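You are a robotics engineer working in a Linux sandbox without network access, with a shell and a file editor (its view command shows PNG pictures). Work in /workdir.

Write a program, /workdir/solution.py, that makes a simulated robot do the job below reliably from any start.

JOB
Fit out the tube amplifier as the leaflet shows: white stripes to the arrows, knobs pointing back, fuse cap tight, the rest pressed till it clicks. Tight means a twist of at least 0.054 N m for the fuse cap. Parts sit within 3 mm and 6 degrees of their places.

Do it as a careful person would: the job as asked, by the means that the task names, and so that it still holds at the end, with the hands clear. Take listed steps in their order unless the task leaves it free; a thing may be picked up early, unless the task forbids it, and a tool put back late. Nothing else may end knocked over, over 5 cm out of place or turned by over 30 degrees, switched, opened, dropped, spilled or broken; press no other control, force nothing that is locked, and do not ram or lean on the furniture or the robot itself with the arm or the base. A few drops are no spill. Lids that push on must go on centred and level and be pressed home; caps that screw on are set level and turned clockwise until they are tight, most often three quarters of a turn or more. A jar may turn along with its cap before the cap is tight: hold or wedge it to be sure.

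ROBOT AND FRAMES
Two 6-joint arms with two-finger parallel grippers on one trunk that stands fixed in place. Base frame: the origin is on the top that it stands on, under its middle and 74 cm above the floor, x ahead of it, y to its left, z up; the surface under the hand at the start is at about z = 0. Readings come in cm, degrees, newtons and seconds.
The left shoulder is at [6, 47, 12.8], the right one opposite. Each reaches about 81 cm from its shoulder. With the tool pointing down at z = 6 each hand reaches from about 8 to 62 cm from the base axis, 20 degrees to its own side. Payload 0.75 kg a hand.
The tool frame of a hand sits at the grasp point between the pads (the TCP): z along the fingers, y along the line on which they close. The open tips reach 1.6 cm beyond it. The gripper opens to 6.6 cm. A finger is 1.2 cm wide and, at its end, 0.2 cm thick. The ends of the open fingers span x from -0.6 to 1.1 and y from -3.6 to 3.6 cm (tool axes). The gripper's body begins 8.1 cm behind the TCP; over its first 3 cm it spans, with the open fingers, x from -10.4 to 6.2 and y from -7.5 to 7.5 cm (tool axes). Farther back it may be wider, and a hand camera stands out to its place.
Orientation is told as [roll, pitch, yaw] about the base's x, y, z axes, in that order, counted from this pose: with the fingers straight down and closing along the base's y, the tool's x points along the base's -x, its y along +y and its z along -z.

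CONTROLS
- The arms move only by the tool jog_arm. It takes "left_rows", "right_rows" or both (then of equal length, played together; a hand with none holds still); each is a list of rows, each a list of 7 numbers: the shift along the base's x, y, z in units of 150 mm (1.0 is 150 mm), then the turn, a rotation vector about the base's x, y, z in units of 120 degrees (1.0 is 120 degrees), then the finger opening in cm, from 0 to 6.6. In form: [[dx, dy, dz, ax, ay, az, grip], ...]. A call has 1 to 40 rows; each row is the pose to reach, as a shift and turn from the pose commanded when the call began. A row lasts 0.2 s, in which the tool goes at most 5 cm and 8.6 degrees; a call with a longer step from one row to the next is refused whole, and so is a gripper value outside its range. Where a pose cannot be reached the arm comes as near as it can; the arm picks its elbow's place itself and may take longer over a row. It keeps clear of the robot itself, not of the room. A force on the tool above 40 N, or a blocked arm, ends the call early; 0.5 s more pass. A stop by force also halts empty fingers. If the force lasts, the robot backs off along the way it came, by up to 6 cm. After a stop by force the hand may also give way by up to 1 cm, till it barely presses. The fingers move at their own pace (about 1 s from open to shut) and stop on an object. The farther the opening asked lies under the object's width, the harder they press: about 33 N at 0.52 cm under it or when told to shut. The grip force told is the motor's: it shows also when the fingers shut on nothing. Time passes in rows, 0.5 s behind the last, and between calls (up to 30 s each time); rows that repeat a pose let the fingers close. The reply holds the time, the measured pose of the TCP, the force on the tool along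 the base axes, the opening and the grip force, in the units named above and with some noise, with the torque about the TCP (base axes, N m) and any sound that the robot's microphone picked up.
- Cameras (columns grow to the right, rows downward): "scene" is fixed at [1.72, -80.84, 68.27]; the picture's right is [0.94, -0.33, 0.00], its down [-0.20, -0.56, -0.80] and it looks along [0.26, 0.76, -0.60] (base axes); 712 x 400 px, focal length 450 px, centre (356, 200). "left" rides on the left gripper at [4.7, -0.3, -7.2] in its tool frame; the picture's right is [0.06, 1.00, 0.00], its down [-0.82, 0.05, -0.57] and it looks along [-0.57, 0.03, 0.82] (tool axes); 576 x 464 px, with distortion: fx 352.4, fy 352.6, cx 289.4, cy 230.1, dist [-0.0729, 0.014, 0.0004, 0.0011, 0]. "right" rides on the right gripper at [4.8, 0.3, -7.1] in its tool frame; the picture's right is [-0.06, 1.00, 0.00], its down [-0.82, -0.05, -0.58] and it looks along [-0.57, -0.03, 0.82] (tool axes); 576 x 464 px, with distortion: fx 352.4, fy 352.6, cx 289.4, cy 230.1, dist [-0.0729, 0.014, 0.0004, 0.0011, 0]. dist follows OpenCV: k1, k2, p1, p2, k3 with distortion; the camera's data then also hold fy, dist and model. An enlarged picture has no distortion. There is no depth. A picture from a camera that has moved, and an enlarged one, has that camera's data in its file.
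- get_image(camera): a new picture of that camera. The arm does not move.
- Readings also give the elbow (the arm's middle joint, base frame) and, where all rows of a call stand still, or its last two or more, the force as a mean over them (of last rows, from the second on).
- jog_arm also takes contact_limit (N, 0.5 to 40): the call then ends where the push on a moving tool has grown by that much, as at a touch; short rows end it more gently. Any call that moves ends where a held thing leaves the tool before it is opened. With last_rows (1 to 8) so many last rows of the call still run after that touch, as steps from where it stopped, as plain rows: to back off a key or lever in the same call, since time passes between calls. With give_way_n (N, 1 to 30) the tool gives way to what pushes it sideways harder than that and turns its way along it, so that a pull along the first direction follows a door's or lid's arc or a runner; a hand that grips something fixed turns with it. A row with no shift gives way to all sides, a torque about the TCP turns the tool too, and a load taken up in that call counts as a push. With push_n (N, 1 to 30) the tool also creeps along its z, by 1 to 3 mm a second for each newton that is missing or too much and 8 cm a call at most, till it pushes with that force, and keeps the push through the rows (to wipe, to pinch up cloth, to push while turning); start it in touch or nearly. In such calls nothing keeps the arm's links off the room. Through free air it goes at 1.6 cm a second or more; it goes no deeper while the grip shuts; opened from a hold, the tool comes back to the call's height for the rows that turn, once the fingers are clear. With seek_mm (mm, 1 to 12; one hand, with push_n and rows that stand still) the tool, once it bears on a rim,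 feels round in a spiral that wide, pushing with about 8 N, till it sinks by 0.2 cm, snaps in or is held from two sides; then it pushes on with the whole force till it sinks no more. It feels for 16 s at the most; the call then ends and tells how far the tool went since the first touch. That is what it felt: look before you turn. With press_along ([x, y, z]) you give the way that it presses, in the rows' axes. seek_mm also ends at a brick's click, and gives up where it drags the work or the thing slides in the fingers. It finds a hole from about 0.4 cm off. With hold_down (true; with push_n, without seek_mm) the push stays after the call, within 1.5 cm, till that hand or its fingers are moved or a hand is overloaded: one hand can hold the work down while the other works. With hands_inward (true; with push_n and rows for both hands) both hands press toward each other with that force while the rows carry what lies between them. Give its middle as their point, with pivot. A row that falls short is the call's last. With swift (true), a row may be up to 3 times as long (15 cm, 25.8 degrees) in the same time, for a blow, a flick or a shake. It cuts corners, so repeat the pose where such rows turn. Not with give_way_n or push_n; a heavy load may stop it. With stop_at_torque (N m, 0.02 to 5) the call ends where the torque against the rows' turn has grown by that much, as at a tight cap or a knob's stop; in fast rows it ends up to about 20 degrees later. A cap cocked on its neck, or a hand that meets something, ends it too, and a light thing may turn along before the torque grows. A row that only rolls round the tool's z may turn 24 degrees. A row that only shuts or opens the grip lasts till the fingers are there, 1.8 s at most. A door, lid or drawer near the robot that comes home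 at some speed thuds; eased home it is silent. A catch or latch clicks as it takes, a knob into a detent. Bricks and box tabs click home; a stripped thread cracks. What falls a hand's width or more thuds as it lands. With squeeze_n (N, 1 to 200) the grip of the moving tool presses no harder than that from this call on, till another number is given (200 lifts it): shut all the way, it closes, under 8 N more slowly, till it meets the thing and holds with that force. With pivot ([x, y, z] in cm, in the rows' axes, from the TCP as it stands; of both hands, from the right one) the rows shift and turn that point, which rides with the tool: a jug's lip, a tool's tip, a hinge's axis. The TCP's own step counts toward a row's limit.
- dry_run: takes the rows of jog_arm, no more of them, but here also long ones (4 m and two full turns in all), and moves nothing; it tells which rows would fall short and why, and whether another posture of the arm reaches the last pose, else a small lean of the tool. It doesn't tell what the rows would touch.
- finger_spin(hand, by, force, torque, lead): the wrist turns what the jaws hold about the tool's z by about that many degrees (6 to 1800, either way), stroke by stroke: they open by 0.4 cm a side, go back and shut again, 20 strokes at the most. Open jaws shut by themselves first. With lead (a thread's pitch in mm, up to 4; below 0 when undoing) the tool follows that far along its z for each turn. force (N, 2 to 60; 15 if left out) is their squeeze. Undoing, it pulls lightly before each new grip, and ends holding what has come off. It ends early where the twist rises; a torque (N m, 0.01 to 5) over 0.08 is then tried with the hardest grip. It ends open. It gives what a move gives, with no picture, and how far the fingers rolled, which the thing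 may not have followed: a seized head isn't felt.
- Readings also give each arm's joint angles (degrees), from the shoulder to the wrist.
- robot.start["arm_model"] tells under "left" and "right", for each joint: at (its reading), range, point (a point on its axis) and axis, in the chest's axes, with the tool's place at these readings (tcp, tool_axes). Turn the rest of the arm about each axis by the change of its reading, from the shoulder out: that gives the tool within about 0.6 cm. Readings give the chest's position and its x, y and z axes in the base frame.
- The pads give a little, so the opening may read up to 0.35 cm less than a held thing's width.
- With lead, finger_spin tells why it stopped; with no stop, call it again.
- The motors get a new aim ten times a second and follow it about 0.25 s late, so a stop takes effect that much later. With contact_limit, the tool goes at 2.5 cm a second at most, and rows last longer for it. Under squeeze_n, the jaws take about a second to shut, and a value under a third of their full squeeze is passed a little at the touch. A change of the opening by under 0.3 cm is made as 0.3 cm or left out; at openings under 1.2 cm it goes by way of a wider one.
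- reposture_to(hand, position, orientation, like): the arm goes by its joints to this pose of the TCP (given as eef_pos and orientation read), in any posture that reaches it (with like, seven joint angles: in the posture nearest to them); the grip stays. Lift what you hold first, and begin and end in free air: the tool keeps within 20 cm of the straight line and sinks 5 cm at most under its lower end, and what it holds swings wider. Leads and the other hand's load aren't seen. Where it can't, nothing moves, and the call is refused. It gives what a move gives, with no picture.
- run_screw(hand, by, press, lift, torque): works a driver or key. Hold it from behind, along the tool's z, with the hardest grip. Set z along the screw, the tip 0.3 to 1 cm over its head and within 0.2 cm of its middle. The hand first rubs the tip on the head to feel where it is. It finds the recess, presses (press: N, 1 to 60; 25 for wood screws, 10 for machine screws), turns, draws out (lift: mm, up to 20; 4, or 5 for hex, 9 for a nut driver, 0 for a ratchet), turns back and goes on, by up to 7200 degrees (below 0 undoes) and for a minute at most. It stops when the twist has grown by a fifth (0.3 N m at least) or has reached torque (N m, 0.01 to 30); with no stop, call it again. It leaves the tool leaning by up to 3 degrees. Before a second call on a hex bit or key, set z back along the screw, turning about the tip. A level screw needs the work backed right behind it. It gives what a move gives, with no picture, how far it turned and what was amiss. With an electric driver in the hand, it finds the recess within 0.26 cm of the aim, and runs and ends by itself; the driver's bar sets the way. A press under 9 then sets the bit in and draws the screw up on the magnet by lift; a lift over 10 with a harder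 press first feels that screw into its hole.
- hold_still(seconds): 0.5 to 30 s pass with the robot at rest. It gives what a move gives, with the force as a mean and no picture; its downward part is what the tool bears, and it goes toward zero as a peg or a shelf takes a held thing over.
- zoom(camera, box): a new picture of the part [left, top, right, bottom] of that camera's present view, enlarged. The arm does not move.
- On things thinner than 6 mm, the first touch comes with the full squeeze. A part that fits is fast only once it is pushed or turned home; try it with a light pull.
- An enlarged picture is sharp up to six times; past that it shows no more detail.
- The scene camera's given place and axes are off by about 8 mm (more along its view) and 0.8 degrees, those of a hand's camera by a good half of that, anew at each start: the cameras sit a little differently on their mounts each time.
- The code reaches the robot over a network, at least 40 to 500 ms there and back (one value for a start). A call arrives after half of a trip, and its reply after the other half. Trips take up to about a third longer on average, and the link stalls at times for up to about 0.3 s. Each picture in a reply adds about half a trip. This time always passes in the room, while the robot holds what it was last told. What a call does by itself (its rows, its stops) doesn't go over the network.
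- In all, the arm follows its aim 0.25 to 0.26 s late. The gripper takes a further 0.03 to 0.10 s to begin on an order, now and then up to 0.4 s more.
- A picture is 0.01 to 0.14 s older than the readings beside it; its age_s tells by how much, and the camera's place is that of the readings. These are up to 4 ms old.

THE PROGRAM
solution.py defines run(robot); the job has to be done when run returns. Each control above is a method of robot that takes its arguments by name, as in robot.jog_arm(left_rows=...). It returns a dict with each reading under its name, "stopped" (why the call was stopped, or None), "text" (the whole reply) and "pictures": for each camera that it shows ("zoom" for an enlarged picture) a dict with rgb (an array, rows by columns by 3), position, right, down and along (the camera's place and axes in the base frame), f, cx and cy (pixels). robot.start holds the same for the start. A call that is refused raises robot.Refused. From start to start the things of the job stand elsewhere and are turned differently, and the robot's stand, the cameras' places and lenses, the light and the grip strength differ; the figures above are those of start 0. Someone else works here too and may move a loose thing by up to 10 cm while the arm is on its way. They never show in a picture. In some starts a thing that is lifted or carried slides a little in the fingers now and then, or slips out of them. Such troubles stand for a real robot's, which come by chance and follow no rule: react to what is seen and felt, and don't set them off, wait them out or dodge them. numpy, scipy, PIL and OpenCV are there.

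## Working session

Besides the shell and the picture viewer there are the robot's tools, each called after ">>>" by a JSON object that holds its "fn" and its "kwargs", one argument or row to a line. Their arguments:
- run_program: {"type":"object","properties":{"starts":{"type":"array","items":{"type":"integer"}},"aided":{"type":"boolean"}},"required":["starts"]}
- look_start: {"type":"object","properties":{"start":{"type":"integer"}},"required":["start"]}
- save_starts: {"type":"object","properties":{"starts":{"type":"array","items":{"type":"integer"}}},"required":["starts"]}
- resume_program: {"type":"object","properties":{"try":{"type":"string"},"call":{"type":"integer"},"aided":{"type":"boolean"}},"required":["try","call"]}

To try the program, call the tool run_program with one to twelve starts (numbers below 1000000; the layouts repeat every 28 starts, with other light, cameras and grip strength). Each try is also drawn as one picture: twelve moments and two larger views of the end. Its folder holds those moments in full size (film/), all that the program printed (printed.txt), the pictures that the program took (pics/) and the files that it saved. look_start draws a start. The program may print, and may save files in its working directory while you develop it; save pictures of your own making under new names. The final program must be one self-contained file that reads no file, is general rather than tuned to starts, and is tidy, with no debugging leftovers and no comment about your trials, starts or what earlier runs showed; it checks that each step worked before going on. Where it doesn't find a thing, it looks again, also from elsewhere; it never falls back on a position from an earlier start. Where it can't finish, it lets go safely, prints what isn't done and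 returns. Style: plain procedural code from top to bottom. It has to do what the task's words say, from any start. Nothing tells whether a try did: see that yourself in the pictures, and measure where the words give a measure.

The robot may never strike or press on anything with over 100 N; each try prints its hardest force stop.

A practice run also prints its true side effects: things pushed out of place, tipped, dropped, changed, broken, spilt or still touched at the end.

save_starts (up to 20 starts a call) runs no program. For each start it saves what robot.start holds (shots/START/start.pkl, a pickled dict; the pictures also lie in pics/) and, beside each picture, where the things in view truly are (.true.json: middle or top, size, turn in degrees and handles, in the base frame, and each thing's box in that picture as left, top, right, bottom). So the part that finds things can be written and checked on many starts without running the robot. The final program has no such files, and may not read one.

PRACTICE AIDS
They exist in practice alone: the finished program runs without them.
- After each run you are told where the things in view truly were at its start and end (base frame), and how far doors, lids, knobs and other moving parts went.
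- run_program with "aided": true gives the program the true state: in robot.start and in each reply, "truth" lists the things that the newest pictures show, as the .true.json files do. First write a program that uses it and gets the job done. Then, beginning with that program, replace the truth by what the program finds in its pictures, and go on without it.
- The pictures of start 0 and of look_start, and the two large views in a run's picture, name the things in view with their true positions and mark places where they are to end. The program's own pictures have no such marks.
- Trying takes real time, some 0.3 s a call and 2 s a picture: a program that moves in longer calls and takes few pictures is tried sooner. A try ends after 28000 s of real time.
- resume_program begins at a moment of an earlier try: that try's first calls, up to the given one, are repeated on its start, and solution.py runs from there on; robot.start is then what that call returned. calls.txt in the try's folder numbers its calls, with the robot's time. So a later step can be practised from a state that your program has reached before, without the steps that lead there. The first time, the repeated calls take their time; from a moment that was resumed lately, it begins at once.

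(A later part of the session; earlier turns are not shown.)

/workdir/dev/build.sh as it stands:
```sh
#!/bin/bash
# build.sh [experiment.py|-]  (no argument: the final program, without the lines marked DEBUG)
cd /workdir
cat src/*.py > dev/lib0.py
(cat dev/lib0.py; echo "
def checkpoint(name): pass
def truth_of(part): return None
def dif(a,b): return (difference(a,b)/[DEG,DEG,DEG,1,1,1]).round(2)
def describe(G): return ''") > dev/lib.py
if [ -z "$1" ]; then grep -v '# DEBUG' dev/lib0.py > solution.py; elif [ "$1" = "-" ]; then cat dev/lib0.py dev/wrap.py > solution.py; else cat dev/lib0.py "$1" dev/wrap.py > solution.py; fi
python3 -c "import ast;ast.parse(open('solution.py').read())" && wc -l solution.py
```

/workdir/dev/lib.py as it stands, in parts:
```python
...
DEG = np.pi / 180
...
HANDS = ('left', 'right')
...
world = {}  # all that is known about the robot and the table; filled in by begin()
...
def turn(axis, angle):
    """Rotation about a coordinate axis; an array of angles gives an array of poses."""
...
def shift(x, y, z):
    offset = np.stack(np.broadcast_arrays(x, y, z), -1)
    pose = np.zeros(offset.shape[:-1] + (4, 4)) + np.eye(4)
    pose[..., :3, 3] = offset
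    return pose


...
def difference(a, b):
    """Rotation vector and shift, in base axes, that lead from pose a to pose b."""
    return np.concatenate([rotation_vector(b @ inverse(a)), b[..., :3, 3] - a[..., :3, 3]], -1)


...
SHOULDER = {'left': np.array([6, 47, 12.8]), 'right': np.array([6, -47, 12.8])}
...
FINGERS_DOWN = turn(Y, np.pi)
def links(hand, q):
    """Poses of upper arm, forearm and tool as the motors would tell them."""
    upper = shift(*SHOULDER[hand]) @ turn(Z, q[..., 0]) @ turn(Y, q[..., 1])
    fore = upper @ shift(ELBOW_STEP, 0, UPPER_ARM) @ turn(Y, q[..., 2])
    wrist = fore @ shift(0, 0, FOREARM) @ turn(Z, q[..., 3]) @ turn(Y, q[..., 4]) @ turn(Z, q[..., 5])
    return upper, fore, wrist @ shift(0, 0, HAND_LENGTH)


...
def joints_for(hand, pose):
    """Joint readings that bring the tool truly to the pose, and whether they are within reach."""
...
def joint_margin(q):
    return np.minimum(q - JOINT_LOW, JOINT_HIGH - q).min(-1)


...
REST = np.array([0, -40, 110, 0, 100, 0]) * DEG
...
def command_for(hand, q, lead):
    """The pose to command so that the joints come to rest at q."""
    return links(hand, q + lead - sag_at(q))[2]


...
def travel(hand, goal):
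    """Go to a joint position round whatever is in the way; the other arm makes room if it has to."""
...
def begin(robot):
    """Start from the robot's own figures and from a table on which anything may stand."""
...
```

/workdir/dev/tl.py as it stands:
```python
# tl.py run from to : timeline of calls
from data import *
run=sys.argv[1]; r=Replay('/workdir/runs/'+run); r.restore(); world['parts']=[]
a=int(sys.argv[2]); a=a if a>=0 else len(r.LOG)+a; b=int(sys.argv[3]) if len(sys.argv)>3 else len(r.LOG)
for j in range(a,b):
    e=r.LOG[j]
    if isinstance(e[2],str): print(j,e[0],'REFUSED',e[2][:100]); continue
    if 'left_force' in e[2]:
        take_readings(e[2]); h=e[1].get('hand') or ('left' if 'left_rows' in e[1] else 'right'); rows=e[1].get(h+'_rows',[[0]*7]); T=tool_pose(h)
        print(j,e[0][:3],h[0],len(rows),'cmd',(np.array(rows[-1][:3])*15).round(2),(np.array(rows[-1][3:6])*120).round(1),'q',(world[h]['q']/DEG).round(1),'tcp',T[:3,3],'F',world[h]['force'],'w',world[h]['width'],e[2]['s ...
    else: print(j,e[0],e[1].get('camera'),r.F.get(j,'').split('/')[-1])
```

```bash
cd /workdir; grep -v "checkpoint\|relook\|heard: snap" runs/038_start28/printed.txt | cut -c1-200 | head -120
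```

```text
== getting ready 0
left [ 4.74 -0.3  -7.15] [-0.04  0.06 -0.04] [ 0.18 -0.01  0.  ]
right [ 4.76  0.29 -7.16] [ 0.1  -0.11 -0.04] [0.14 0.02 0.  ]
calibrated on 25 pictures to 0.32 px
== capacitor 0
  rest fit 0.84 [0.22 0.23 0.09] t90 y171
  pick left h4.6/t90/a90 1.2 4.2
  held 0.82 None [ 0.43 -0.15 -0.11  0.01  0.05  0.02] [ 0.16  0.08 -0.06] t45 y68
  pass right h5.6/t0/a180 3.3 [31.  9. 16.]
  hover right 0.2 [48.  9. 93. -3. 79. 45.]
  held 0.87 -0.5 [ 0.06 -0.12  0.33  0.13  0.    0.12] [-0.05 -0.03  0.03] t0 y-91
   1.56:0 1.30:0 1.12:0(0.13) 0.97:3 0.90:7 0.82:6 
     dab [-0. -0.] [0.03 0.   0.82]
   0.82:6 0.62:7 0.58:10 0.51:14 0.51:15 0.45:19 0.44:18 0.17:20 -0.04:20 CLICK
== rectifier 0
  rest fit 0.72 [ 0.36 -0.    0.05] t84 y-75
  pick left h5.7/t90/a90 1.2 3.6
  held 0.75 -0.6 [ 0.06 -0.3  -0.35 -0.04 -0.08  0.12] [ 0.22  0.06 -0.04] t40 y76
  pass right h9.0/t0/a0 3.0 [26.  9. 15.]
  hover right 0.2 [  54.   -5.  103.   -3.   82. -128.]
  held 0.74 None [-1.16  0.68  0.36 -0.   -0.14 -0.04] [-0.04  0.13 -0.03] t1 y-91
  held 0.72 -1.9 [-0.05  0.19 -0.59 -0.02 -0.08  0.01] [ 0.12 -0.03 -0.  ] t60 y147
  hover right 0.2 [  54.   -6.  104.   -2.   81. -130.]
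  held 0.74 0.1 [ 0.14  0.84 -0.06 -0.08  0.   -0.05] [ 0.03  0.13 -0.01] t1 y-89
   1.42:-2 1.22:1(0.14) 0.96:0(0.10) 0.66:-1 
     dab [-0. -0.] [-0.05  0.    0.66]
   0.66:-1 0.20:1 0.12:5 0.11:6 0.09:11 0.09:16 0.09:18 0.10:19 -0.01:22 CLICK
== power 0
  rest fit 0.69 [ 0.13  0.02 -0.02] t91 y1
  pick left h1.0/t90/a270 1.2 3.8
  held 0.7 None [ 0.15 -0.22 -0.87  0.05 -0.01 -0.01] [ 0.14 -0.03 -0.01] t59 y167
  pass right h6.2/t0/a0 2.9 [23.  7. 18.]
  hover right 0.2 [  64.   17.   79.   -3.   83. -118.]
  held 0.67 -2.6 [ 0.1  -0.31  0.11  0.07  0.06  0.01] [ 0.12  0.03 -0.08] t1 y-93
   1.53:-1(0.13) 1.21:0(0.13) 1.01:2 0.71:1 
     dab [-0. -0.] [-0.01  0.03  0.71]
   0.71:1 0.15:3 0.13:9 0.13:13 0.14:12 0.11:16 0.10:16 0.11:22 0.10:23 0.01:24 CLICK
== power 0
  rest fit 0.73 [ 0.1  -0.05 -0.01] t91 y-173
  pick right h1.1/t105/a180 1.2 4.1
  held 0.61 None [ 0.67  0.63  1.27 -0.08  0.    0.03] [ 0.19 -0.03 -0.06] t74 y-124
  pass left h6.2/t30/a270 3.6 [ 40. -13.  18.]
  hover left 0.9 [ -69.   41.   45.  -12.   64. -155.]
  held 0.67 78.9 [ 1.15 -0.47  0.35  0.06  0.07  0.15] [0.06 0.13 0.  ] t1 y-11
  held 0.68 0.6 [ 0.27  0.14  0.11 -0.05  0.09 -0.05] [ 0.28 -0.04 -0.02] t22 y-56
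  pass right h0.9/t45/a0 4.8 [ 21. -11.  15.]
  hover right 1.6 [ 82.   6. 119. -56.  61. -71.]
  held 0.73 None [-0.34  0.19 -0.23 -0.05 -0.01 -0.03] [0.   0.04 0.  ] t1 y-91
  held 0.7 -1.0 [ 1.23 -1.12  0.5   0.    0.03  0.03] [ 0.16  0.09 -0.01] t69 y146
  hover right 1.6 [ 83.   6. 120. -59.  60. -68.]
  held 0.73 None [ 0.23 -1.87 -0.32  0.04  0.01  0.02] [ 0.01  0.09 -0.06] t1 y-89
   1.44:-1 1.27:1(0.13) 1.06:3 0.71:0 
     dab [-0. -0.] [-0.03  0.02  0.71]
   0.71:0 0.31:1 0.14:5 0.14:8 0.13:7 0.12:13 0.12:18 0.03:18 CLICK
== preamp 0
  rest fit 0.75 [ 0.38  0.11 -0.  ] t90 y7
  pick left h3.4/t45/a0 1.2 3.2
  hover left 1.1 [-79.   7. 113.  55.  39. -85.]
  held 0.73 None [-0.25  0.79 -0.87  0.02 -0.02 -0.08] [0.14 0.08 0.06] t1 y149
   0.97:1 0.61:2 0.16:2(0.12) 
     dab [-0. -0.] [-0.1   0.07  0.16]
   0.16:2 0.11:5 0.09:6 0.07:12 -0.05:16 CLICK
== preamp 0
  rest fit 0.73 [ 0.27 -0.08 -0.  ] t90 y47
  pick left h3.4/t45/a0 1.2 3.2
preamp: the preamp is not where it was
== preamp 1
  rest fit 0.73 [ 0.3  -0.07  0.09] t90 y-69
  pick left h0.8/t90/a0 1.2 4.3
  held 0.74 None [ 0.04 -1.42 -0.81  0.06  0.11  0.04] [ 0.03 -0.    0.07] t43 y141
  pass right h3.4/t0/a270 3.4 [21. 10. 18.]
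  hover right 0.3 [ 67.  31.  66.  -3.  83. 125.]
  held 0.7 None [ 0.29 -0.13  0.17  0.02 -0.04  0.08] [0.13 0.1  0.02] t0 y-89
   1.03:0 0.68:1(0.10) 0.47:1(0.10) 0.22:2 
     dab [-0. -0.] [-0.02  0.01  0.22]
   0.22:2 0.09:8 0.09:5 0.08:12 0.08:10 0.07:16 0.07:18 -0.03:23 CLICK
== shield 0
  rest fit 0.74 [-0.19  0.1  -0.01] t90 y-74
  pick right h4.8/t30/a180 1.2 2.4
  hover right 0.8 [  80.   31.   60.  -30.   76. -115.]
  held 0.74 None [-0.01 -0.8  -0.13  0.14  0.04 -0.22] [0.12 0.04 0.02] t1 y-165
   6.00:0 5.76:0 5.64:2 5.25:1 
     dab [-0. -0.] [-0.01 -0.03  5.25]
   5.25:1 4.19:0(0.14) 3.18:1(0.19) 2.17:1(0.10) 1.29:1 0.60:1 0.13:2 0.12:8(0.12) 0.11:7 0.10:10 0.10:14 0.09:16 -0.01:22 CLICK
== shield 0
  rest fit 0.73 [-0.18  0.1  -0.04] t90 y84
  pick right h0.9/t90/a0 1.2 3.9
  held 0.68 None [-1.25  0.49  0.06 -0.09 -0.07  0.17] [0.23 0.06 0.05] t47 y-154
  pass left h4.8/t0/a90 3.2 [40. -2. 16.]
  hover left 0.4 [-68.  36.  46.  -0.  97. -21.]
  held 0.69 None [ 0.04  0.04 -0.21  0.02  0.01 -0.07] [ 0.17 -0.01 -0.02] t0 y44
   6.03:0 5.70:1 5.06:1 
     dab [-0. -0.] [0.07 0.02 5.06]
   5.06:1 4.03:1(0.12) 3.14:0 2.29:0(0.16) 1.61:2(0.11) 0.92:1 0.40:0 0.10:8 0.11:4 0.09:12 0.09:9 0.08:14 0.08:14 0.06:17 0.05:21 -0.17:25(0.12) CLICK
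== fuse 0
  rest fit 0.79 [0.27 0.08 0.04] t0 y-90
  pick left h3.0/t45/a30 1.2 2.9
  hover left 2.0 [-84.  40.  61.  27.  38. 142.]
  held 0.78 None [ 0.04 -1.31  0.11  0.01 -0.03  0.05] [-0.04  0.15  0.  ] t0 y-1
   2.28:-2 2.21:1 2.11:2(0.12) 2.02:1 1.70:1 1.29:-0 
     dab [-0. -0.] [-0.03  0.07  1.29]
   1.29:-0 0.92:2 0.56:2 0.06:1 
  stands 0.77 [ -0.92  -0.52 -90.     0.01  -0.01   0.01] [-0.02  0.18 -0.01] t0 y0
== cap 0
  rest fit 0.78 [-0.14  0.17  0.02] t0 y50
  pick right h2.0/t15/a15 1.2 6.3
  set down [  8.6 -13.7   0. ] 1.0
  held 0.79 None [ 0.32 -0.4  -0.24  0.05 -0.    0.  ] [ 0.01  0.15 -0.04] t1 y105
   0.81:-0 0.49:1(0.22) 0.17:1 0.05:8 
  rest fit 0.75 [-0.01  0.13  0.01] t0 y105
  pick right h2.0/t0/a0 1.2 0.7
  hover right 0.4 [ 66.  -6. 116.  -3.  70. 109.]
  held 0.82 None [-0.85 -0.77 -0.14  0.01 -0.03  0.03] [-0.09  0.11  0.03] t1 y60
   2.50:-1 2.45:0(0.20) 2.22:-0(0.10) 1.92:0 
     dab [-0. -0.] [-0.03 -0.01  1.92]
   1.41:-1 1.36:1(0.30) 1.16:0 0.88:1 0.53:0 
     dab [-0. -0.] [ 0.01 -0.01  0.53]
   0.53:0 0.39:11 
  twist [0.04 0.03 0.02 0.02 0.03 0.06] [ 1.5 -2.2  6.1] [0.   0.1  0.35] t0 y-36
  twist [0.06 0.06 0.02 0.04 0.06 0.06] [-2.  -4.5 12.1] [0.   0.1  0.35] t0 y-135
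```

View /workdir/runs/038_start28/film.png

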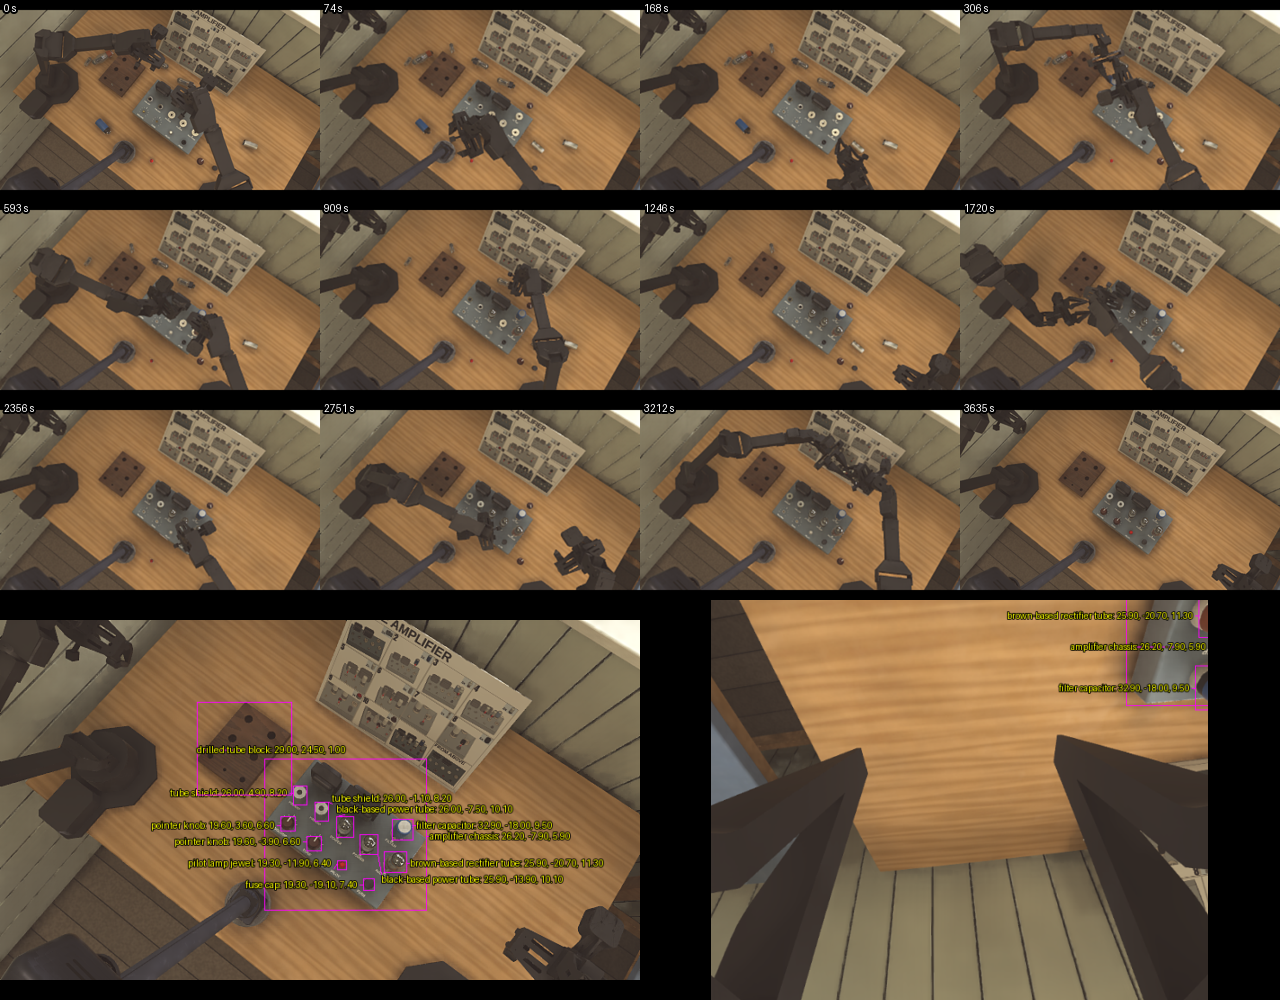

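```bash
cd /workdir; grep -v "relook" runs/038_start28/printed.txt | cut -c1-170 | awk '/checkpoint job10/,/checkpoint hover10 call 1505/' | grep -v "^     dab" | head -60; cd dev; OMP_NUM_THREADS=1 python3 tl.py 038_start28 1512 1530 | cut -c1-200
```

```text
checkpoint job10 call 1154
== jewel 0
  rest fit 0.51 [-0.26  0.04  0.  ] t0 y55
  pick right h0.9/t120/a0 1.2 6.4
  held 0.62 None [-14.27  -5.61  -1.71  -0.27   0.16   0.12] [ 0.37 -0.16  0.23] t52 y-16
  pass left h1.0/t15/a90 5.2 [26. 11. 18.]
  hover left 1.3 [-81.  46.  46.   9.  75. 145.]
  held 0.57 None [-0.75 -1.54  0.23  0.13 -0.15  0.07] [-0.13  0.09 -0.39] t137 y-8
checkpoint hover10 call 1215
   1.19:3(0.14) 1.18:7(0.15) 1.19:7 1.18:8 1.19:13 
   1.15:3(0.10) 1.15:5 1.15:7 1.15:8 1.15:17 
   1.17:5 1.17:11 
   1.16:8(0.11) 1.16:13 
   1.11:6 1.11:12 
   1.12:7(0.11) 1.12:7 1.12:17 
   1.09:14(0.33) 
   1.10:9(0.23) 1.07:14(0.13) 
jewel: the left hand is held up on its way
== jewel 1
  hover left 1.5 [-80.  47.  44.   7.  76. 146.]
  held 0.55 None [ 4.63  3.94 -0.07 -0.24  0.05 -0.18] [ 0.01  0.21 -0.04] t134 y-3
checkpoint hover10 call 1290
   1.09:0(0.13) 0.88:4(0.19) 0.88:7(0.19) 0.88:5 0.88:7 0.87:16 
   1.05:0 1.10:-1 0.89:4 0.89:4 0.88:4 0.88:11 
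   1.05:2(0.10) 0.88:1(0.12) 0.88:7 0.89:9 0.88:9 0.88:17 
   1.20:-0 0.88:-1 0.88:4 0.87:5 0.87:12 
   1.02:-1 0.88:0 0.88:0 0.88:3(0.16) 0.89:6(0.19) 0.88:8 0.88:7 0.88:8 0.87:14 
   1.11:-0 0.90:-0 0.88:2 0.88:6 0.88:6 0.88:7 0.88:8 0.87:16 
   1.10:0(0.16) 0.89:-0(0.12) 0.89:2(0.12) 0.88:3 0.88:6 0.88:6 0.87:9 0.88:16 
   1.02:0(0.10) 0.90:-0(0.14) 0.88:1 0.88:8 0.88:8 0.87:9 0.87:13 
   1.08:0 0.88:6 0.89:3 0.88:5 0.88:11 
   1.07:0 0.87:6 0.88:4 0.87:6 0.86:11 
   1.04:1(0.11) 0.87:5(0.29) 0.86:7 0.86:10 0.86:14 
   1.08:-0(0.16) 1.10:-0 0.98:1 0.88:4 0.88:7 0.88:8 0.87:9 0.88:14 
jewel: the jewel does not find its way in
== jewel 2
  set down [ 7.2 12.2  0. ] 1.0
  held 0.57 None [ 0.07  3.26  0.05  0.03 -0.06  0.52] [ 0.22  0.3  -0.6 ] t135 y-145
   0.86:-0(0.11) 0.57:9(0.11) 
  rest fit 0.56 [ 0.34 -0.18 -0.02] t135 y-141
  pick left h0.9/t135/a0 1.2 5.6
  held 0.62 None [ 0.78 -0.22 -0.22  0.04  0.01 -0.17] [ 0.11 -0.06 -0.06] t103 y-168
  pass right h1.0/t0/a90 4.3 [46. -8. 21.]
  hover right 0.7 [ 70.   9. 105.  -3.  66.  83.]
  held 0.59 None [ 4.28 11.96 -0.41 -0.17 -0.04  0.12] [-0.01  0.12  0.01] t43 y-135
  hover right 1.5 [ 76.   4. 113. -15.  55.  49.]
  held 0.68 None [-3.72  4.41 -0.27 -0.01 -0.08  0.02] [-0.04  0.15  0.02] t31 y-90
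checkpoint hover10 call 1505
1512 jog r 5 cmd [0.18 0.1  0.15] [ 0.5 -0.1  0.1] q [ 77.7   2.5 118.5 -20.9  47.4  55.7] tcp [ 18.64 -11.69   8.33] F [-0.3  1.8  0.3] w 1.85  
1513 jog r 5 cmd [-0.15 -0.41 -0.94] [-1.8  0.1  0.4] q [ 77.7   2.5 118.6 -21.2  47.6  55.7] tcp [ 18.7 -11.8   8.3] F [0.5 0.8 0. ] w 1.85  
1514 jog r 5 cmd [-0.2   0.06 -0.13] [0.  0.3 0.2] q [ 77.7   2.5 118.6 -20.6  47.7  55.3] tcp [ 18.53 -11.85   8.18] F [ 0.  -0.4  1.4] w 1.85  
1515 jog r 4 cmd [ 0.07 -0.06 -0.36] [-0.  -0.2 -0.2] q [ 77.7   3.  118.7 -21.1  47.4  55.7] tcp [ 18.63 -11.84   7.92] F [0.6 0.5 3.5] w 1.85  
1516 jog r 4 cmd [-0.01  0.05 -0.31] [ 0.2 -0.   0. ] q [ 77.9   3.2 119.  -22.2  46.3  56.9] tcp [ 18.77 -11.63   7.76] F [1.9 1.4 3.3] w 1.85  
1517 jog r 4 cmd [ 0.03 -0.16 -0.28] [-0.2  0.6 -0.1] q [ 77.6   3.3 119.1 -21.7  45.9  56.8] tcp [ 18.83 -11.62   7.67] F [2.6 0.8 3.9] w 1.85  
1518 jog r 4 cmd [-0.32 -0.12 -0.25] [-0.6  0.2  0.6] q [ 77.3   3.3 119.3 -21.5  45.6  55.9] tcp [ 18.88 -11.66   7.56] F [2.9 2.5 6.5] w 1.85  
1519 jog r 4 cmd [0.03 0.32 0.08] [-0.3  0.1 -0.1] q [ 77.3   3.9 118.8 -21.2  46.2  55.5] tcp [ 18.9  -11.7    7.29] F [3.3 1.8 1.8] w 1.85  
1520 jog r 4 cmd [-0.09 -0.39 -0.83] [-0.6 -0.   0. ] q [ 77.4   4.  119.1 -21.6  45.8  55.7] tcp [ 18.88 -11.7    7.17] F [ 2.2 -0.6 12.6] w 1.85  
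1521 jog r 4 cmd [ 0.09 -0.24 -0.29] [-0.2  0.3 -0.7] q [ 77.4   3.8 119.4 -21.8  45.3  56.5] tcp [ 18.88 -11.71   7.16] F [ 1.8 -0.2 15.9] w 1.85  
1522 jog r 4 cmd [ 0.06  0.19 -0.01] [-0.1  0.2  0. ] q [ 77.2   3.9 119.2 -21.2  45.6  55.8] tcp [ 18.88 -11.71   7.14] F [ 1.3 -4.8 18.2] w 1.85  
1523 jog r 4 cmd [-0.35 -0.54 -0.69] [-1.   0.2  0.1] q [ 77.3   3.9 119.6 -21.5  45.   56.2] tcp [ 18.84 -11.76   6.97] F [ 2.7  0.9 18.9] w 1.85  
1524 jog r 4 cmd [-0.01  0.11 -0.1 ] [-0.2  0.  -0.1] q [ 77.4   4.1 119.4 -21.6  45.3  56.3] tcp [ 18.85 -11.75   6.97] F [ 2.1 -1.  20.5] w 1.85  
1525 jog r 4 cmd [-0.16 -0.62 -0.66] [-1.1  0.3 -0. ] q [ 77.5   4.1 119.4 -21.9  45.4  56.7] tcp [ 18.84 -11.75   6.97] F [ 4.8 -1.  26.2] w 1.85  snap
1526 jog r 8 cmd [0.95 1.42 2.35] [ 3.9 -1.8  0.3] q [ 77.5   4.  119.4 -22.   45.4  56.6] tcp [ 18.85 -11.76   7.04] F [-0.8 -0.1  6.8] w 1.85  pop
1527 jog r 8 cmd [0. 0. 0.] [0. 0. 0.] q [ 77.5   4.  119.4 -22.   45.5  56.6] tcp [ 18.86 -11.77   7.05] F [ 0.5 -0.8  4.5] w 1.85  
1528 jog r 3 cmd [0. 0. 0.] [0. 0. 0.] q [ 77.6   4.1 119.5 -22.5  45.7  57.1] tcp [ 18.93 -11.87   6.98] F [-0.4 -1.3  7.1] w 3.02  
1529 jog r 7 cmd [-0.85 -0.04  3.79] [ 1.4 -0.4 -0. ] q [ 79.    0.4 118.4 -21.1  50.8  56.5] tcp [ 17.96 -12.42   9.55] F [-0.2 -0.6 -2.1] w 3.05  
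```

```bash
cd /workdir; grep -v "checkpoint\|relook\|heard: snap\|twist" runs/038_start31/printed.txt | cut -c1-170 | grep -v "^     dab \[-0. -0.\]" | head -75
```

```text
== getting ready 0
left [ 4.75 -0.29 -7.17] [ 0.07  0.02 -0.06] [ 0.18 -0.03  0.  ]
right [ 4.76  0.28 -7.16] [-0.09 -0.09 -0.03] [0.13 0.04 0.  ]
calibrated on 23 pictures to 0.32 px
== capacitor 0
  rest fit 0.82 [ 0.06 -0.1  -0.02] t90 y-40
  pick left h2.0/t90/a15 1.2 4.5
  held 0.78 None [ 0.19  0.15  0.02  0.02 -0.03 -0.05] [ 0.11 -0.02 -0.02] t66 y61
  pass right h5.6/t0/a105 3.0 [35. -3. 17.]
  hover right 0.1 [  58.   -4.  108.   -2.   76. -135.]
  held 0.85 81.5 [-0.31  0.08  0.05  0.03 -0.02 -0.02] [ 0.12 -0.09 -0.01] t0 y-99
  hover right 0.2 [ 59.  -4. 108.  -2.  76. -53.]
  held 0.85 -2.9 [-0.09 -0.19  0.08  0.04 -0.02 -0.  ] [ 0.18 -0.15  0.01] t1 y179
   1.61:1 1.61:-0(0.23) 1.12:-0(0.13) 0.84:5 
   0.84:5 0.65:6 0.57:6 0.44:10 0.42:13 0.38:16 0.29:20 -0.03:18 CLICK
== rectifier 0
  rest fit 0.67 [ 0.1  -0.13 -0.05] t84 y91
  pick right h5.6/t45/a195 1.2 3.1
  hover right 1.1 [ 48.  -9. 126.  50.  50.  94.]
  held 0.72 None [-1.83 -0.53  0.02 -0.02 -0.09  0.01] [ 0.16 -0.12 -0.03] t1 y-81
  held 0.71 None [ 0.41 -0.35  0.06  0.07  0.04  0.  ] [ 0.14 -0.19 -0.05] t7 y-101
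  hover right 1.1 [ 91.   1. 116. -52.  69. -70.]
  held 0.72 -2.2 [-0.18 -0.02 -0.09 -0.01 -0.    0.05] [ 0.14 -0.13 -0.02] t1 y180
   1.40:-1 1.21:0(0.10) 1.04:2 0.89:1 0.63:2 
   0.63:2 0.34:1 0.16:3 0.13:7(0.11) 0.12:9 0.04:13 CLICK
== power 0
  rest fit 0.68 [ 0.11 -0.09  0.03] t91 y39
  pick left h1.0/t90/a285 1.2 3.9
  held 0.63 None [ 0.43  0.86  0.51 -0.    0.08 -0.02] [ 0.12 -0.15 -0.05] t34 y39
  pass right h6.2/t0/a195 2.9 [34. 12. 16.]
  hover right 0.2 [ 52.  18.  78.  -2.  85. 128.]
  held 0.69 -1.1 [ 1.02 -0.3  -0.1   0.02  0.02  0.06] [ 0.05 -0.09 -0.02] t1 y180
   1.58:0 1.38:1 1.13:1 0.74:-0 
   0.74:-0 0.32:-0 0.13:9 0.14:5 0.16:8 0.15:15 0.15:18 0.13:24 0.14:20 0.03:24 CLICK
== power 0
  rest fit 0.68 [-0.01 -0.09 -0.06] t91 y16
  pick left h3.2/t90/a270 1.2 4.2
  held 0.69 None [ 0.23 -1.5  -0.8   0.09  0.02 -0.  ] [0.13 0.03 0.08] t45 y165
  pass right h6.2/t0/a120 3.3 [27. -8. 16.]
  hover right 0.2 [  59.   11.   88.   -2.   82. -150.]
  held 0.7 -3.0 [ 0.03 -0.2  -0.37 -0.04  0.03 -0.16] [ 0.11 -0.08  0.  ] t0 y178
   1.49:-0(0.20) 1.31:0(0.11) 1.03:1 0.77:-0 
   0.77:-0 0.31:1 0.14:1 0.13:4 0.12:7 0.11:9 0.02:16 CLICK
== preamp 0
  rest fit 0.75 [ 0.17 -0.12 -0.01] t90 y14
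  pick left h2.5/t45/a0 1.2 3.7
  hover left 1.6 [-57.  50.  45.   0.  39.   7.]
  held 0.69 None [-1.   -0.67  0.14  0.02 -0.05 -0.07] [ 0.05 -0.1   0.08] t1 y120
   1.02:-1 0.84:0 0.83:-1(0.19) 0.33:0 0.34:-2 0.32:1 0.31:0 0.08:6 
   0.08:6 0.10:5 0.07:10 -0.05:12 CLICK
== preamp 0
  rest fit 0.71 [ 0.06 -0.06 -0.01] t90 y67
  pick left h2.5/t45/a0 1.2 3.5
  hover left 1.4 [-54.  47.  49. -29.  48.  51.]
  held 0.69 None [-1.34 -0.25 -0.05 -0.01 -0.06  0.11] [ 0.17 -0.08  0.02] t1 y91
   1.06:1 0.87:0 0.42:2 0.14:5 
   0.14:5 0.13:9 0.13:10 0.05:13 CLICK
== shield 0
  rest fit 0.7 [ 0.13 -0.13 -0.03] t90 y141
  pick right h4.9/t45/a180 1.2 2.9
  hover right 1.3 [ 27.  21.  82.  44.  63. 102.]
  held 0.66 None [ 1.39 -0.75 -0.34  0.06  0.16 -0.1 ] [ 0.06 -0.08  0.03] t1 y-89
   5.97:-1 5.84:1 5.62:1 5.20:2 
   5.20:2 4.25:0(0.11) 3.36:2(0.11) 2.04:0(0.12) 1.07:2(0.17) 0.19:1 0.13:7(0.13) 0.13:7 0.13:10 0.12:16 0.11:20 0.09:22 0.09:24 0.01:23 CLICK
== shield 0
  rest fit 0.79 [ 0.07 -0.15 -0.  ] t90 y12
  pick right h1.0/t135/a180 1.2 5.5
  held 0.73 None [ 0.05  0.06 -0.04 -0.02 -0.06  0.01] [ 0.1  -0.09  0.01] t68 y-109
  pass left h4.9/t45/a90 4.3 [43.  0. 20.]
  hover left 1.6 [ -54.   47.   39.  -25.   58. -136.]
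  held 0.63 None [-0.64  1.01 -0.26 -0.15 -0.15 -0.2 ] [ 0.11 -0.07 -0.02] t0 y-179
   5.91:-0 5.85:0(0.12) 5.77:-1(0.19) 5.17:0(0.15) 
   5.17:0 4.08:0(0.14) 2.98:1(0.16) 2.22:0(0.21) 0.97:1(0.20) 0.43:2 0.14:4 0.14:6 0.14:9 0.12:12 0.10:17 0.09:17 0.10:16 0.09:20 0.09:18(0.14) -0.00:26 CLICK
== fuse 0
  rest fit 0.8 [ 0.1  -0.1   0.04] t0 y-90
```

```bash
cd /workdir; grep -v "checkpoint\|relook\|heard: snap\|twist" runs/038_start34/printed.txt | cut -c1-190 | grep -v "^     dab \[-0. -0.\]" | awk '!(/out of reach/ && c++>3)' | head -70
```

```text
== getting ready 0
left [ 4.76 -0.28 -7.17] [ 0.07  0.02 -0.07] [0.19 0.03 0.  ]
right [ 4.76  0.28 -7.18] [-0.11 -0.08 -0.06] [0.18 0.03 0.  ]
calibrated on 25 pictures to 0.33 px
== capacitor 0
  rest fit 0.83 [0.08 0.04 0.07] t0 y-90
  pick left h5.6/t30/a270 1.2 0.8
  hover left 0.5 [ -58.   36.   55.  -18.   63. -145.]
  held 0.88 0.9 [ 0.23  0.15  0.19 -0.03 -0.   -0.02] [0.08 0.03 0.06] t1 y-89
   1.45:-0(0.10) 1.19:-0 1.10:-2(0.13) 0.99:0 0.90:5 0.86:6 0.71:7(0.15) 
   0.71:7 0.48:10 0.45:9 0.41:14 0.30:17 0.24:19(0.19) -0.06:19(0.48) CLICK
== rectifier 0
  rest fit 0.69 [0.12 0.05 0.  ] t84 y16
  pick left h1.1/t90/a180 1.2 3.3
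  held 0.74 None [ 0.1  -0.69 -0.97  0.   -0.01  0.01] [ 0.14  0.12 -0.05] t52 y47
  pass right h9.0/t0/a90 2.8 [44. -5. 16.]
  hover right 0.2 [ 59.  12.  82.   1.  87. 152.]
  held 0.74 None [-0.36 -0.75  0.12  0.12  0.04  0.16] [ 0.02  0.11 -0.05] t1 y-9
  held 0.66 None [-0.51 -0.28 -0.11  0.06 -0.07  0.03] [0.15 0.11 0.03] t67 y-116
  hover right 0.2 [  59.   11.   82.    2.   86. -107.]
  held 0.73 -19.5 [-0.07  0.59 -0.12 -0.13  0.09  0.05] [ 0.13  0.08 -0.03] t1 y-109
  hover right 0.2 [  59.   11.   83.    1.   85. -127.]
  held 0.73 0.9 [ 0.07 -0.44 -0.42  0.02  0.03 -0.  ] [ 0.05  0.08 -0.07] t0 y-89
   1.41:-2(0.13) 1.23:1(0.10) 0.91:-0 0.56:2 
   0.56:2 0.21:-0 0.12:9 0.14:6 0.12:9 0.12:13 0.10:21 0.10:21 0.01:24 CLICK
== power 0
  rest fit 0.71 [ 0.1  -0.    0.01] t91 y135
  pick left h1.0/t90/a270 1.2 3.8
  held 0.67 None [-0.36 -0.94 -0.42  0.01 -0.01  0.  ] [0.05 0.1  0.06] t34 y47
  pass right h6.2/t15/a15 3.0 [23.  7. 17.]
  hover right 0.3 [  71.   31.   58.  -11.   83. -120.]
  held 0.71 -4.0 [ 0.3  -0.65 -0.49  0.21  0.06  0.13] [0.04 0.1  0.04] t1 y-94
   1.63:-2 1.27:1(0.17) 0.97:1 0.64:0 
   0.64:0 0.26:1 0.12:3 0.11:5 0.09:8 0.09:10 0.07:14 0.08:13 -0.02:17 CLICK
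== power 0
  rest fit 0.67 [ 0.03  0.04 -0.04] t91 y82
  pick left h0.9/t75/a90 1.2 4.0
  [384 jog_arm] stopped in row 8 (left hand): the held thing left the tool; the commanded pose is now the measured one 
power: the power slipped out of the fingers
== power 1
  rest fit 0.67 [ 0.1   0.09 -0.03] t91 y80
  pick left h0.9/t75/a270 1.2 4.0
  held 0.65 None [-0.2  -0.63 -0.33  0.01 -0.16  0.06] [ 0.03  0.19 -0.05] t33 y108
  pass right h6.2/t0/a300 3.1 [31. 10. 18.]
  hover right 0.2 [ 63.  25.  67.   1.  88. -53.]
  held 0.69 -6.4 [-0.9  -0.49  0.15  0.07 -0.07 -0.07] [ 0.06  0.12 -0.01] t1 y-95
   1.57:-0 1.53:0(0.11) 1.29:0(0.15) 1.00:1 0.46:0 
   0.46:0 0.11:4 0.09:8 0.10:5 0.10:9 0.09:14 0.06:17 0.04:21 -0.03:26 CLICK
== preamp 0
  rest fit 0.74 [ 0.08  0.01 -0.04] t90 y-146
  pick left h0.8/t90/a0 1.2 4.9
  held 0.67 None [ 1.27  0.5   1.28 -0.08 -0.06 -0.02] [0.07 0.12 0.05] t76 y178
  pass right h3.4/t30/a75 4.0 [22.  7. 21.]
  hover right 0.9 [73. 44. 47. -6. 60. 18.]
  held 0.67 None [-1.16  0.42  0.14 -0.02 -0.03 -0.03] [0.22 0.15 0.05] t1 y166
   1.17:-0 0.94:1 0.64:-0 0.63:1 0.55:8(0.13) 0.52:5 0.52:8 0.50:13 
preamp: the right hand is held up on its way
== preamp 1
  [587 jog_arm] None heard: pop
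  hover right 0.8 [73. 42. 49. -7. 58. 19.]
  held 0.68 None [-0.36  0.47  0.1  -0.   -0.03  0.01] [0.3  0.1  0.01] t2 y165
   0.80:0 0.63:1 0.59:6(0.13) 0.59:3 0.59:9 0.59:9 -0.03:13(0.22) CLICK
== preamp 0
  [617 jog_arm] None left hand out of reach, approached as far as the arm can: row 2 (row 2: the arm would meet the robot's body; short by 0.4 cm and 4.0 degrees)
preamp: the left arm fell short of its aim
== preamp 1
  [665 jog_arm] None left hand out of reach, approached as far as the arm can: row 4 (row 4: the arm would meet the robot's body; short by 0.3 cm and 3.0 degrees)
  rest fit 0.75 [ 0.18 -0.01  0.03] t90 y167
  pick left h0.8/t45/a0 1.2 3.6
  [674 jog_arm] None left hand out of reach, approached as far as the arm can: row 3 (row 3: the arm would meet the robot's body; short by 0.6 cm and 0.0 degrees)
```

```bash
cd /workdir; grep -v "relook\|heard: snap\|twist" runs/038_start39/printed.txt | cut -c1-230 | grep -v "^     dab \[-0. -0.\]" | head -66
```

```text
== getting ready 0
left [ 4.75 -0.29 -7.16] [ 0.03  0.07 -0.06] [ 0.17 -0.03  0.  ]
right [ 4.75  0.28 -7.15] [-0.01 -0.16 -0.03] [0.12 0.06 0.  ]
calibrated on 24 pictures to 0.36 px
checkpoint job0 call 86
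== capacitor 0
  rest fit 0.83 [ 0.01 -0.21 -0.01] t90 y134
  pick left h1.9/t60/a270 1.2 2.9
  hover left 2.1 [ -65.   -3.  138. -124.   24.  136.]
  held 0.77 None [ 1.31  0.04  0.15 -0.06  0.06  0.08] [ 0.02 -0.09  0.03] t2 y83
  held 0.85 -5.6 [ 0.04 -0.11  0.09  0.03  0.01  0.06] [-0.04 -0.27 -0.04] t65 y61
  hover left 2.9 [ -69.   -3.  139. -146.   21.  152.]
  held 0.82 -0.9 [ 0.58  0.51 -0.19 -0.08 -0.01 -0.03] [ 0.02 -0.02  0.05] t1 y89
checkpoint hover0 call 147
   1.44:-3 1.44:1(0.24) 1.13:1 1.01:6 0.97:8(0.14) 0.71:4 
   0.71:4 0.43:11 0.32:16 0.01:15 CLICK
checkpoint job1 call 163
== rectifier 0
  rest fit 0.71 [ 0.01 -0.07 -0.  ] t84 y116
  pick left h1.2/t120/a240 1.2 4.0
  held 0.71 None [ 0.07 -0.14 -0.22  0.02  0.   -0.  ] [-0.02 -0.14 -0.09] t53 y-44
  pass right h5.5/t15/a225 3.1 [31. 12. 20.]
  hover right 0.3 [  76.   38.   49.   -9.   80. -148.]
  held 0.72 0.1 [-2.27 -0.28 -0.17  0.14 -0.14  0.04] [-0.11 -0.11 -0.04] t1 y91
checkpoint hover1 call 232
   1.44:-0 1.08:0 0.78:0 
   0.78:0 0.42:0 0.21:0 0.18:2 0.17:6 0.16:8(0.11) 0.16:10 0.14:14 0.13:16 0.13:17 0.12:21 0.12:19 0.01:25 CLICK
checkpoint job2 call 252
== power 0
  rest fit 0.67 [-0.01 -0.14  0.02] t91 y149
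  pick left h1.0/t90/a285 1.2 3.7
  held 0.7 None [ 0.37 -0.22 -0.23 -0.05 -0.08  0.05] [-0.09 -0.03  0.03] t56 y168
  pass right h6.2/t0/a195 2.9 [34. 10. 22.]
  hover right 0.2 [  68.   19.   77.   -2.   84. -126.]
  held 0.63 2.5 [ 0.18  0.45  0.15  0.17  0.08 -0.13] [-0.03 -0.05 -0.  ] t1 y95
checkpoint hover2 call 325
   1.54:-1(0.11) 1.37:0(0.18) 1.18:3(0.16) 0.78:1(0.11) 
   0.78:1 0.27:0 0.11:8 0.12:5 0.10:12 0.10:14 0.10:14 0.08:20 -0.02:22(0.11) CLICK
checkpoint job3 call 343
== power 0
  rest fit 0.71 [ 0.08 -0.17 -0.02] t91 y131
  pick left h4.7/t75/a180 1.2 4.2
  held 0.69 None [ 0.16 -0.35 -0.34 -0.06  0.05  0.02] [ 0.09 -0.05 -0.01] t21 y44
  pass right h6.2/t0/a90 3.7 [47. -9. 16.]
  hover right 0.2 [ 71.  34.  53.  -2.  93. -19.]
  held 0.68 77.4 [1.21 0.14 0.29 0.   0.01 0.03] [ 0.1  -0.03 -0.05] t1 y173
  hover right 0.7 [70. 34. 52. -1. 94. 58.]
power: there is no free way for the left arm
== power 1
  hover right 0.7 [70. 34. 52. -1. 94. 58.]
  held 0.7 1.6 [-0.11  0.7  -0.41  0.03 -0.01  0.02] [ 0.   -0.14 -0.1 ] t2 y95
checkpoint hover3 call 451
   1.63:-1 1.37:-0(0.15) 1.15:2(0.14) 0.78:0 
   0.78:0 0.27:-0 0.15:0 0.13:5 0.12:5 0.11:8 0.03:8 CLICK
checkpoint job4 call 467
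== preamp 0
  rest fit 0.52 [ 0.01 -0.11 -0.69] t0 y-90
  pick left h0.8/t180/a285 1.2 3.2
  held 0.71 None [ 1.34 -0.17 -0.2  -0.3  -0.71  0.42] [-0.09  0.03 -0.09] t100 y90
  pass right h3.4/t0/a15 3.0 [38.  2. 19.]
  hover right 0.1 [  60.    0.  110.   -2.   69. -119.]
  held 0.64 None [-0.41  0.82  0.65  0.04  0.06 -0.05] [-0.06 -0.14 -0.23] t179 y80
checkpoint hover4 call 530
   0.93:0 0.58:1 0.29:0(0.14) 
   0.29:0 0.15:10(0.13) 0.15:14 0.15:16 0.15:19 0.15:21 0.15:21 0.15:26 0.14:32 
  held 0.69 None [ 1.7  -1.09  0.28  0.03  0.07  0.04] [-0.08 -0.14 -0.27] t179 y79
```

```bash
cd /workdir; for r in 037_start5 037_start22 038_start28 038_start31 038_start34 038_start39; do echo $r $(stat -c %y runs/$r/cp_job[01].pkl | head -1 | cut -c12-19) $(stat -c %y runs/$r/log.pkl | cut -c12-19) $(wc -l < runs/$r/calls.txt) pics $(ls runs/$r/pics/*.png | wc -l) first $(ls -t --full-time runs/$r/pics | tail -1 | awk '{print $7}' | cut -c1-8); done; du -sh runs; df -h . | tail -1; cd dev; OMP_NUM_THREADS=1 python3 tl.py 038_start34 577 588 | cut -c1-200;  OMP_NUM_THREADS=1 python3 tl.py 038_start34 672 679 | cut -c1-200; cat fake.py
```

```text
037_start5 15:14:26 15:27:36 457 pics 79 first 00:00:00
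037_start22 15:14:32 15:28:09 465 pics 67 first 00:00:00
038_start28 16:17:25 17:12:49 1668 pics 215 first 00:00:00
038_start31 16:17:38 16:55:55 1163 pics 153 first 00:00:00
038_start34 16:17:39 16:43:48 887 pics 194 first 00:00:00
038_start39 16:17:25 16:49:12 1070 pics 214 first 00:00:00
1.4G	runs
/dev/vda        252G  2.9G   79G   4% /
577 jog r 4 cmd [-0.34  0.17 -0.08] [ 0.3 -0.4  0.4] q [72.6 42.8 51.7 -6.8 55.  19. ] tcp [26.66 14.36 10.99] F [0.1 0.  1. ] w 1.92  
578 jog r 4 cmd [-0.02 -0.03 -0.18] [-0.  -0.1 -0. ] q [72.8 42.7 52.2 -7.5 54.2 19.3] tcp [26.64 14.42 10.9 ] F [-0.2 -0.3  7.6] w 1.92  
579 jog r 4 cmd [ 0.35  0.05 -0.39] [-0.6  0.4 -0.1] q [72.6 43.  51.5 -6.8 55.  18.8] tcp [26.66 14.43 10.88] F [-1.3 -2.1  5.1] w 1.92  
580 jog r 4 cmd [-0.44 -0.03 -0.77] [-0.9  0.3 -0.1] q [72.7 43.  51.5 -7.2 54.9 19.5] tcp [26.65 14.44 10.88] F [-1.6 -2.   8.3] w 1.92  
581 jog r 4 cmd [ 0.27 -0.28 -0.77] [-0.9  0.4 -0. ] q [72.8 43.  51.6 -7.3 54.9 19.5] tcp [26.64 14.44 10.86] F [-2.1 -2.6 13.4] w 1.92  
582 jog r 5 cmd [0.27 0.44 3.25] [ 2.7 -1.3  0.2] q [72.6 43.7 50.9 -6.6 55.8 18.8] tcp [26.59 14.36 10.33] F [-0.9  0.5 -2.5] w 1.92  snap
583 jog r 5 cmd [-0.26 -0.27  1.07] [ 0.8 -0.4 -0.1] q [72.7 43.7 50.9 -6.7 55.9 18.9] tcp [26.59 14.36 10.34] F [ 4.4 12.6 -0.5] w 1.92  
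584 jog r 5 cmd [ 0.1  -0.14  0.95] [ 0.9 -0.5 -0.1] q [72.7 43.3 51.9 -6.8 54.8 18.9] tcp [26.59 14.34 10.33] F [ 5.5 19.1 -3.7] w 1.92  
585 jog l 8 cmd [-0. -0.  0.] [ 0. -0.  0.] q [  0.2 -40.6 110.6   0.1 100.1  -0.5] tcp [21.98 47.26 29.93] F [ 0.4 -0.7 -0.1] w 6.6  
586 jog r 8 cmd [ 0.  0. -0.] [-0.  0. -0.] q [72.7 43.2 52.1 -7.  54.6 19.3] tcp [26.58 14.33 10.33] F [  7.6  20.4 -10. ] w 1.92  
587 jog r 10 cmd [ 0.1  -0.08  4.  ] [ 0.2 -0.   0.1] q [72.6 41.3 44.5 -6.9 62.6 18.1] tcp [26.75 14.18 16.36] F [-0.1 -2.1 -0.2] w 1.92  pop
672 jog l 5 cmd [ 0.26 -0.37  0.29] [-0.8 -0.3 -0.5] q [-68.6   3.4 143.3  25.   73.5  17.9] tcp [18.3  38.5   3.48] F [-1.3  0.1 -1.9] w 3.29  
673 jog l 5 cmd [-0.12 -0.19  0.08] [-0.6 -0.3  0.2] q [-68.6   2.8 143.2  24.9  73.5  17.7] tcp [18.34 38.39  3.61] F [ 0.5  0.  -2.1] w 3.29  
674 jog l 8 cmd [ 0.37  2.22 -2.02] [ 1.1  0.3 -0. ] q [-67.7   3.7 144.9  26.3  70.7  16.9] tcp [18.57 39.1   2.72] F [ 0.5 -1.3  1.1] w 3.29  
675 jog l 5 cmd [ 0.15  1.27 -1.02] [0.9 0.4 0.3] q [-67.7   3.6 145.   26.3  70.6  16.9] tcp [18.57 39.12  2.72] F [-0.6  0.   2.3] w 3.29  
676 jog l 5 cmd [ 0.15  1.25 -1.02] [0.9 0.4 0.4] q [-67.6   3.7 145.   26.3  70.6  17. ] tcp [18.57 39.14  2.71] F [-0.2 -0.7  0.7] w 3.29  
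677 jog l 5 cmd [ 0.15  1.23 -1.01] [0.9 0.3 0.3] q [-67.6   3.6 145.   26.3  70.6  17. ] tcp [18.56 39.15  2.71] F [-0.1 -0.4  1.2] w 3.29  
678 jog l 5 cmd [ 0.16  1.22 -1.01] [0.9 0.3 0.3] q [-67.6   3.7 145.   26.3  70.5  17. ] tcp [18.58 39.17  2.69] F [ 0.2 -0.6  1. ] w 3.29  
"""offline robots: Ideal (kinematics only) and Replay (recorded replies)"""
import pickle, cv2, glob, numpy as np, sys, time
sys.path.insert(0,'/workdir/dev')
import lib
from lib import *
np.set_printoptions(precision=2,suppress=True,linewidth=190)
def load(run):
    LOG,W,N=pickle.load(open(run+'/log.pkl','rb')); return LOG,W,N
def rgbs(run):
    return sorted(f for f in glob.glob(run+'/pics/*.png') if not f.split('/')[-1].startswith('000_'))
def picfiles(run,LOG):
    F=sorted(rgbs(run),key=lambda f:int(f.split('/')[-1].split('_')[0])); I=[i for i,e in enumerate(LOG) if e[0] in('get_image','zoom') and isinstance(e[2],dict)]
    return dict(zip(I,F[len(F)-len(I):]))
class Refused(Exception): pass
class Replay:
    Refused=Refused
    def __init__(s,run):
        s.LOG,s.W,s.N=load(run); s.i=0; s.F=picfiles(run,s.LOG); s.start=s.LOG[0][2]
        for c,p in s.start.get('pictures',{}).items():
            f=glob.glob(f'{run}/pics/000_{c}.png'); p['rgb']=cv2.imread(f[0])[:,:,::-1].copy() if f else np.zeros((464,576,3),np.uint8)
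    def reply(s,i):
        r=s.LOG[i][2]
        if i in s.F: r=dict(r,pictures={c:dict(p,rgb=cv2.imread(s.F[i])[:,:,::-1].copy()) for c,p in r['pictures'].items()})
        return r
    def __getattr__(s,name):
        def call(**kw):
            s.i+=1
            if s.i>=len(s.LOG) or s.LOG[s.i][0]!=name: raise SystemExit(f'replay diverges at {s.i}: {name}')
            if isinstance(s.LOG[s.i][2],str): raise Refused(s.LOG[s.i][2])
            return s.reply(s.i)
        return call
    def restore(s):
        """calibrated world as at the end of the run"""
        begin(s)
        for k,v in s.W.items():
            if k in HANDS: world[k].update({a:b for a,b in v.items() if a!='lens'})
            else: world[k]=v
    def picture(s,i):
        j=i
        while s.LOG[j][0] in('get_image','zoom','dry_run') or isinstance(s.LOG[j][2],str): j-=1
        take_readings(s.LOG[j][2]); s.i=i-1; e=s.LOG[i]
        p=take_picture(e[1]['camera']) if e[0]=='get_image' else take_picture(e[1]['camera'],np.zeros(3),1)
        p['index']=i; return p
class Ideal:
    Refused=Refused
    def __init__(s,n=0):
        s.start=pickle.load(open(f'/workdir/shots/{n}/start.pkl','rb')); s.state=dict(s.start); s.calls=0; s.rows=0
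    def jog_arm(s,**kw):
        s.calls+=1
        for h in HANDS:
            rows=kw.get(h+'_rows')
            if not rows: continue
            R=np.array([[0]*7]+rows); s.rows+=len(rows); assert len(rows)<=40
            rot=Rotation.from_rotvec(R[:,3:6]*120*DEG)
            assert length(np.diff(R[:,:3],axis=0)).max()*15<=5 and (rot[1:]*rot[:-1].inv()).magnitude().max()<8.6*DEG,'step too long'
            T=links(h,world[h]['q'])[2]; T=frame(rot[-1].as_matrix()@T[:3,:3],T[:3,3]+R[-1,:3]*15)
            q=joints_for(h,T)[0]; q7=np.insert(q*JOINT_SIGN[h]/DEG,2,0)
            s.state.update({h+'_joint angles':q7,h+'_eef_pos':T[:3,3],h+'_orientation':Rotation.from_matrix((T@FINGERS_DOWN)[:3,:3]).as_euler('xyz',degrees=True),h+'_width':R[-1,6]})
        return dict(s.state,stopped=None)
    def get_image(s,camera):
        C=camera_pose(camera,world[camera]['q'])
        return {'pictures':{camera:dict(s.start['pictures'][camera],position=C[:3,3],right=C[:3,0],down=C[:3,1],along=C[:3,2])}}
```

```bash
cd /workdir; cat > dev/e14.py <<'E'
def experiment(robot):
    begin(robot); world['fixtures']=[]
    for h in HANDS: travel(h,REST)
    out=[]; R=np.random.default_rng(int(robot.start['left_eef_pos'][0]*100))
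    for k in range(260):
        h=HANDS[k%2]; side=1 if h=='left' else -1; post=k%5==4
        centre=np.zeros(2) if post else SHOULDER[h][:2]
        while True:
            bearing=side*(R.uniform(-20,110) if post else R.uniform(-120,20))*DEG; z=R.choice([R.uniform(1,5),R.uniform(1,30)])
            rot=turn(Z,R.uniform(0,6.3))@turn(Y,R.uniform(0,95)*DEG)@FINGERS_DOWN@turn(Z,R.uniform(0,6.3))
            r=np.arange(32,0,-2.); P=shift(centre[0]+r*np.cos(bearing),centre[1]+r*np.sin(bearing),z)@rot
            q,ok=joints_for(h,P); ok&=(joint_margin(q)>2*DEG)&(np.abs(q-q[0]).max(1)<70*DEG)
            n=np.argmin(np.r_[ok,False])
            if n>=9: break
        way=world[h]['q']+(q[0]-world[h]['q'])*np.linspace(0,1,9)[1:-1,None]
        T=np.concatenate([links(h,way)[2],P[:n]])
        st=difference(command_for(h,world[h]['q'],world[h]['lead']),T)
        try: rep=robot.dry_run(**{h+'_rows':np.c_[st[:,3:]/15,st[:,:3]/(120*DEG),np.full(len(st),3.3)].tolist()})
        except robot.Refused: continue
        out.append((h,post,T,rep['text']))
        if k<3: print(rep['text'][:700], {a for a in rep})
    NOTES['probes']=out
E
dev/build.sh dev/e14.py
```

```text
2343 solution.py
```

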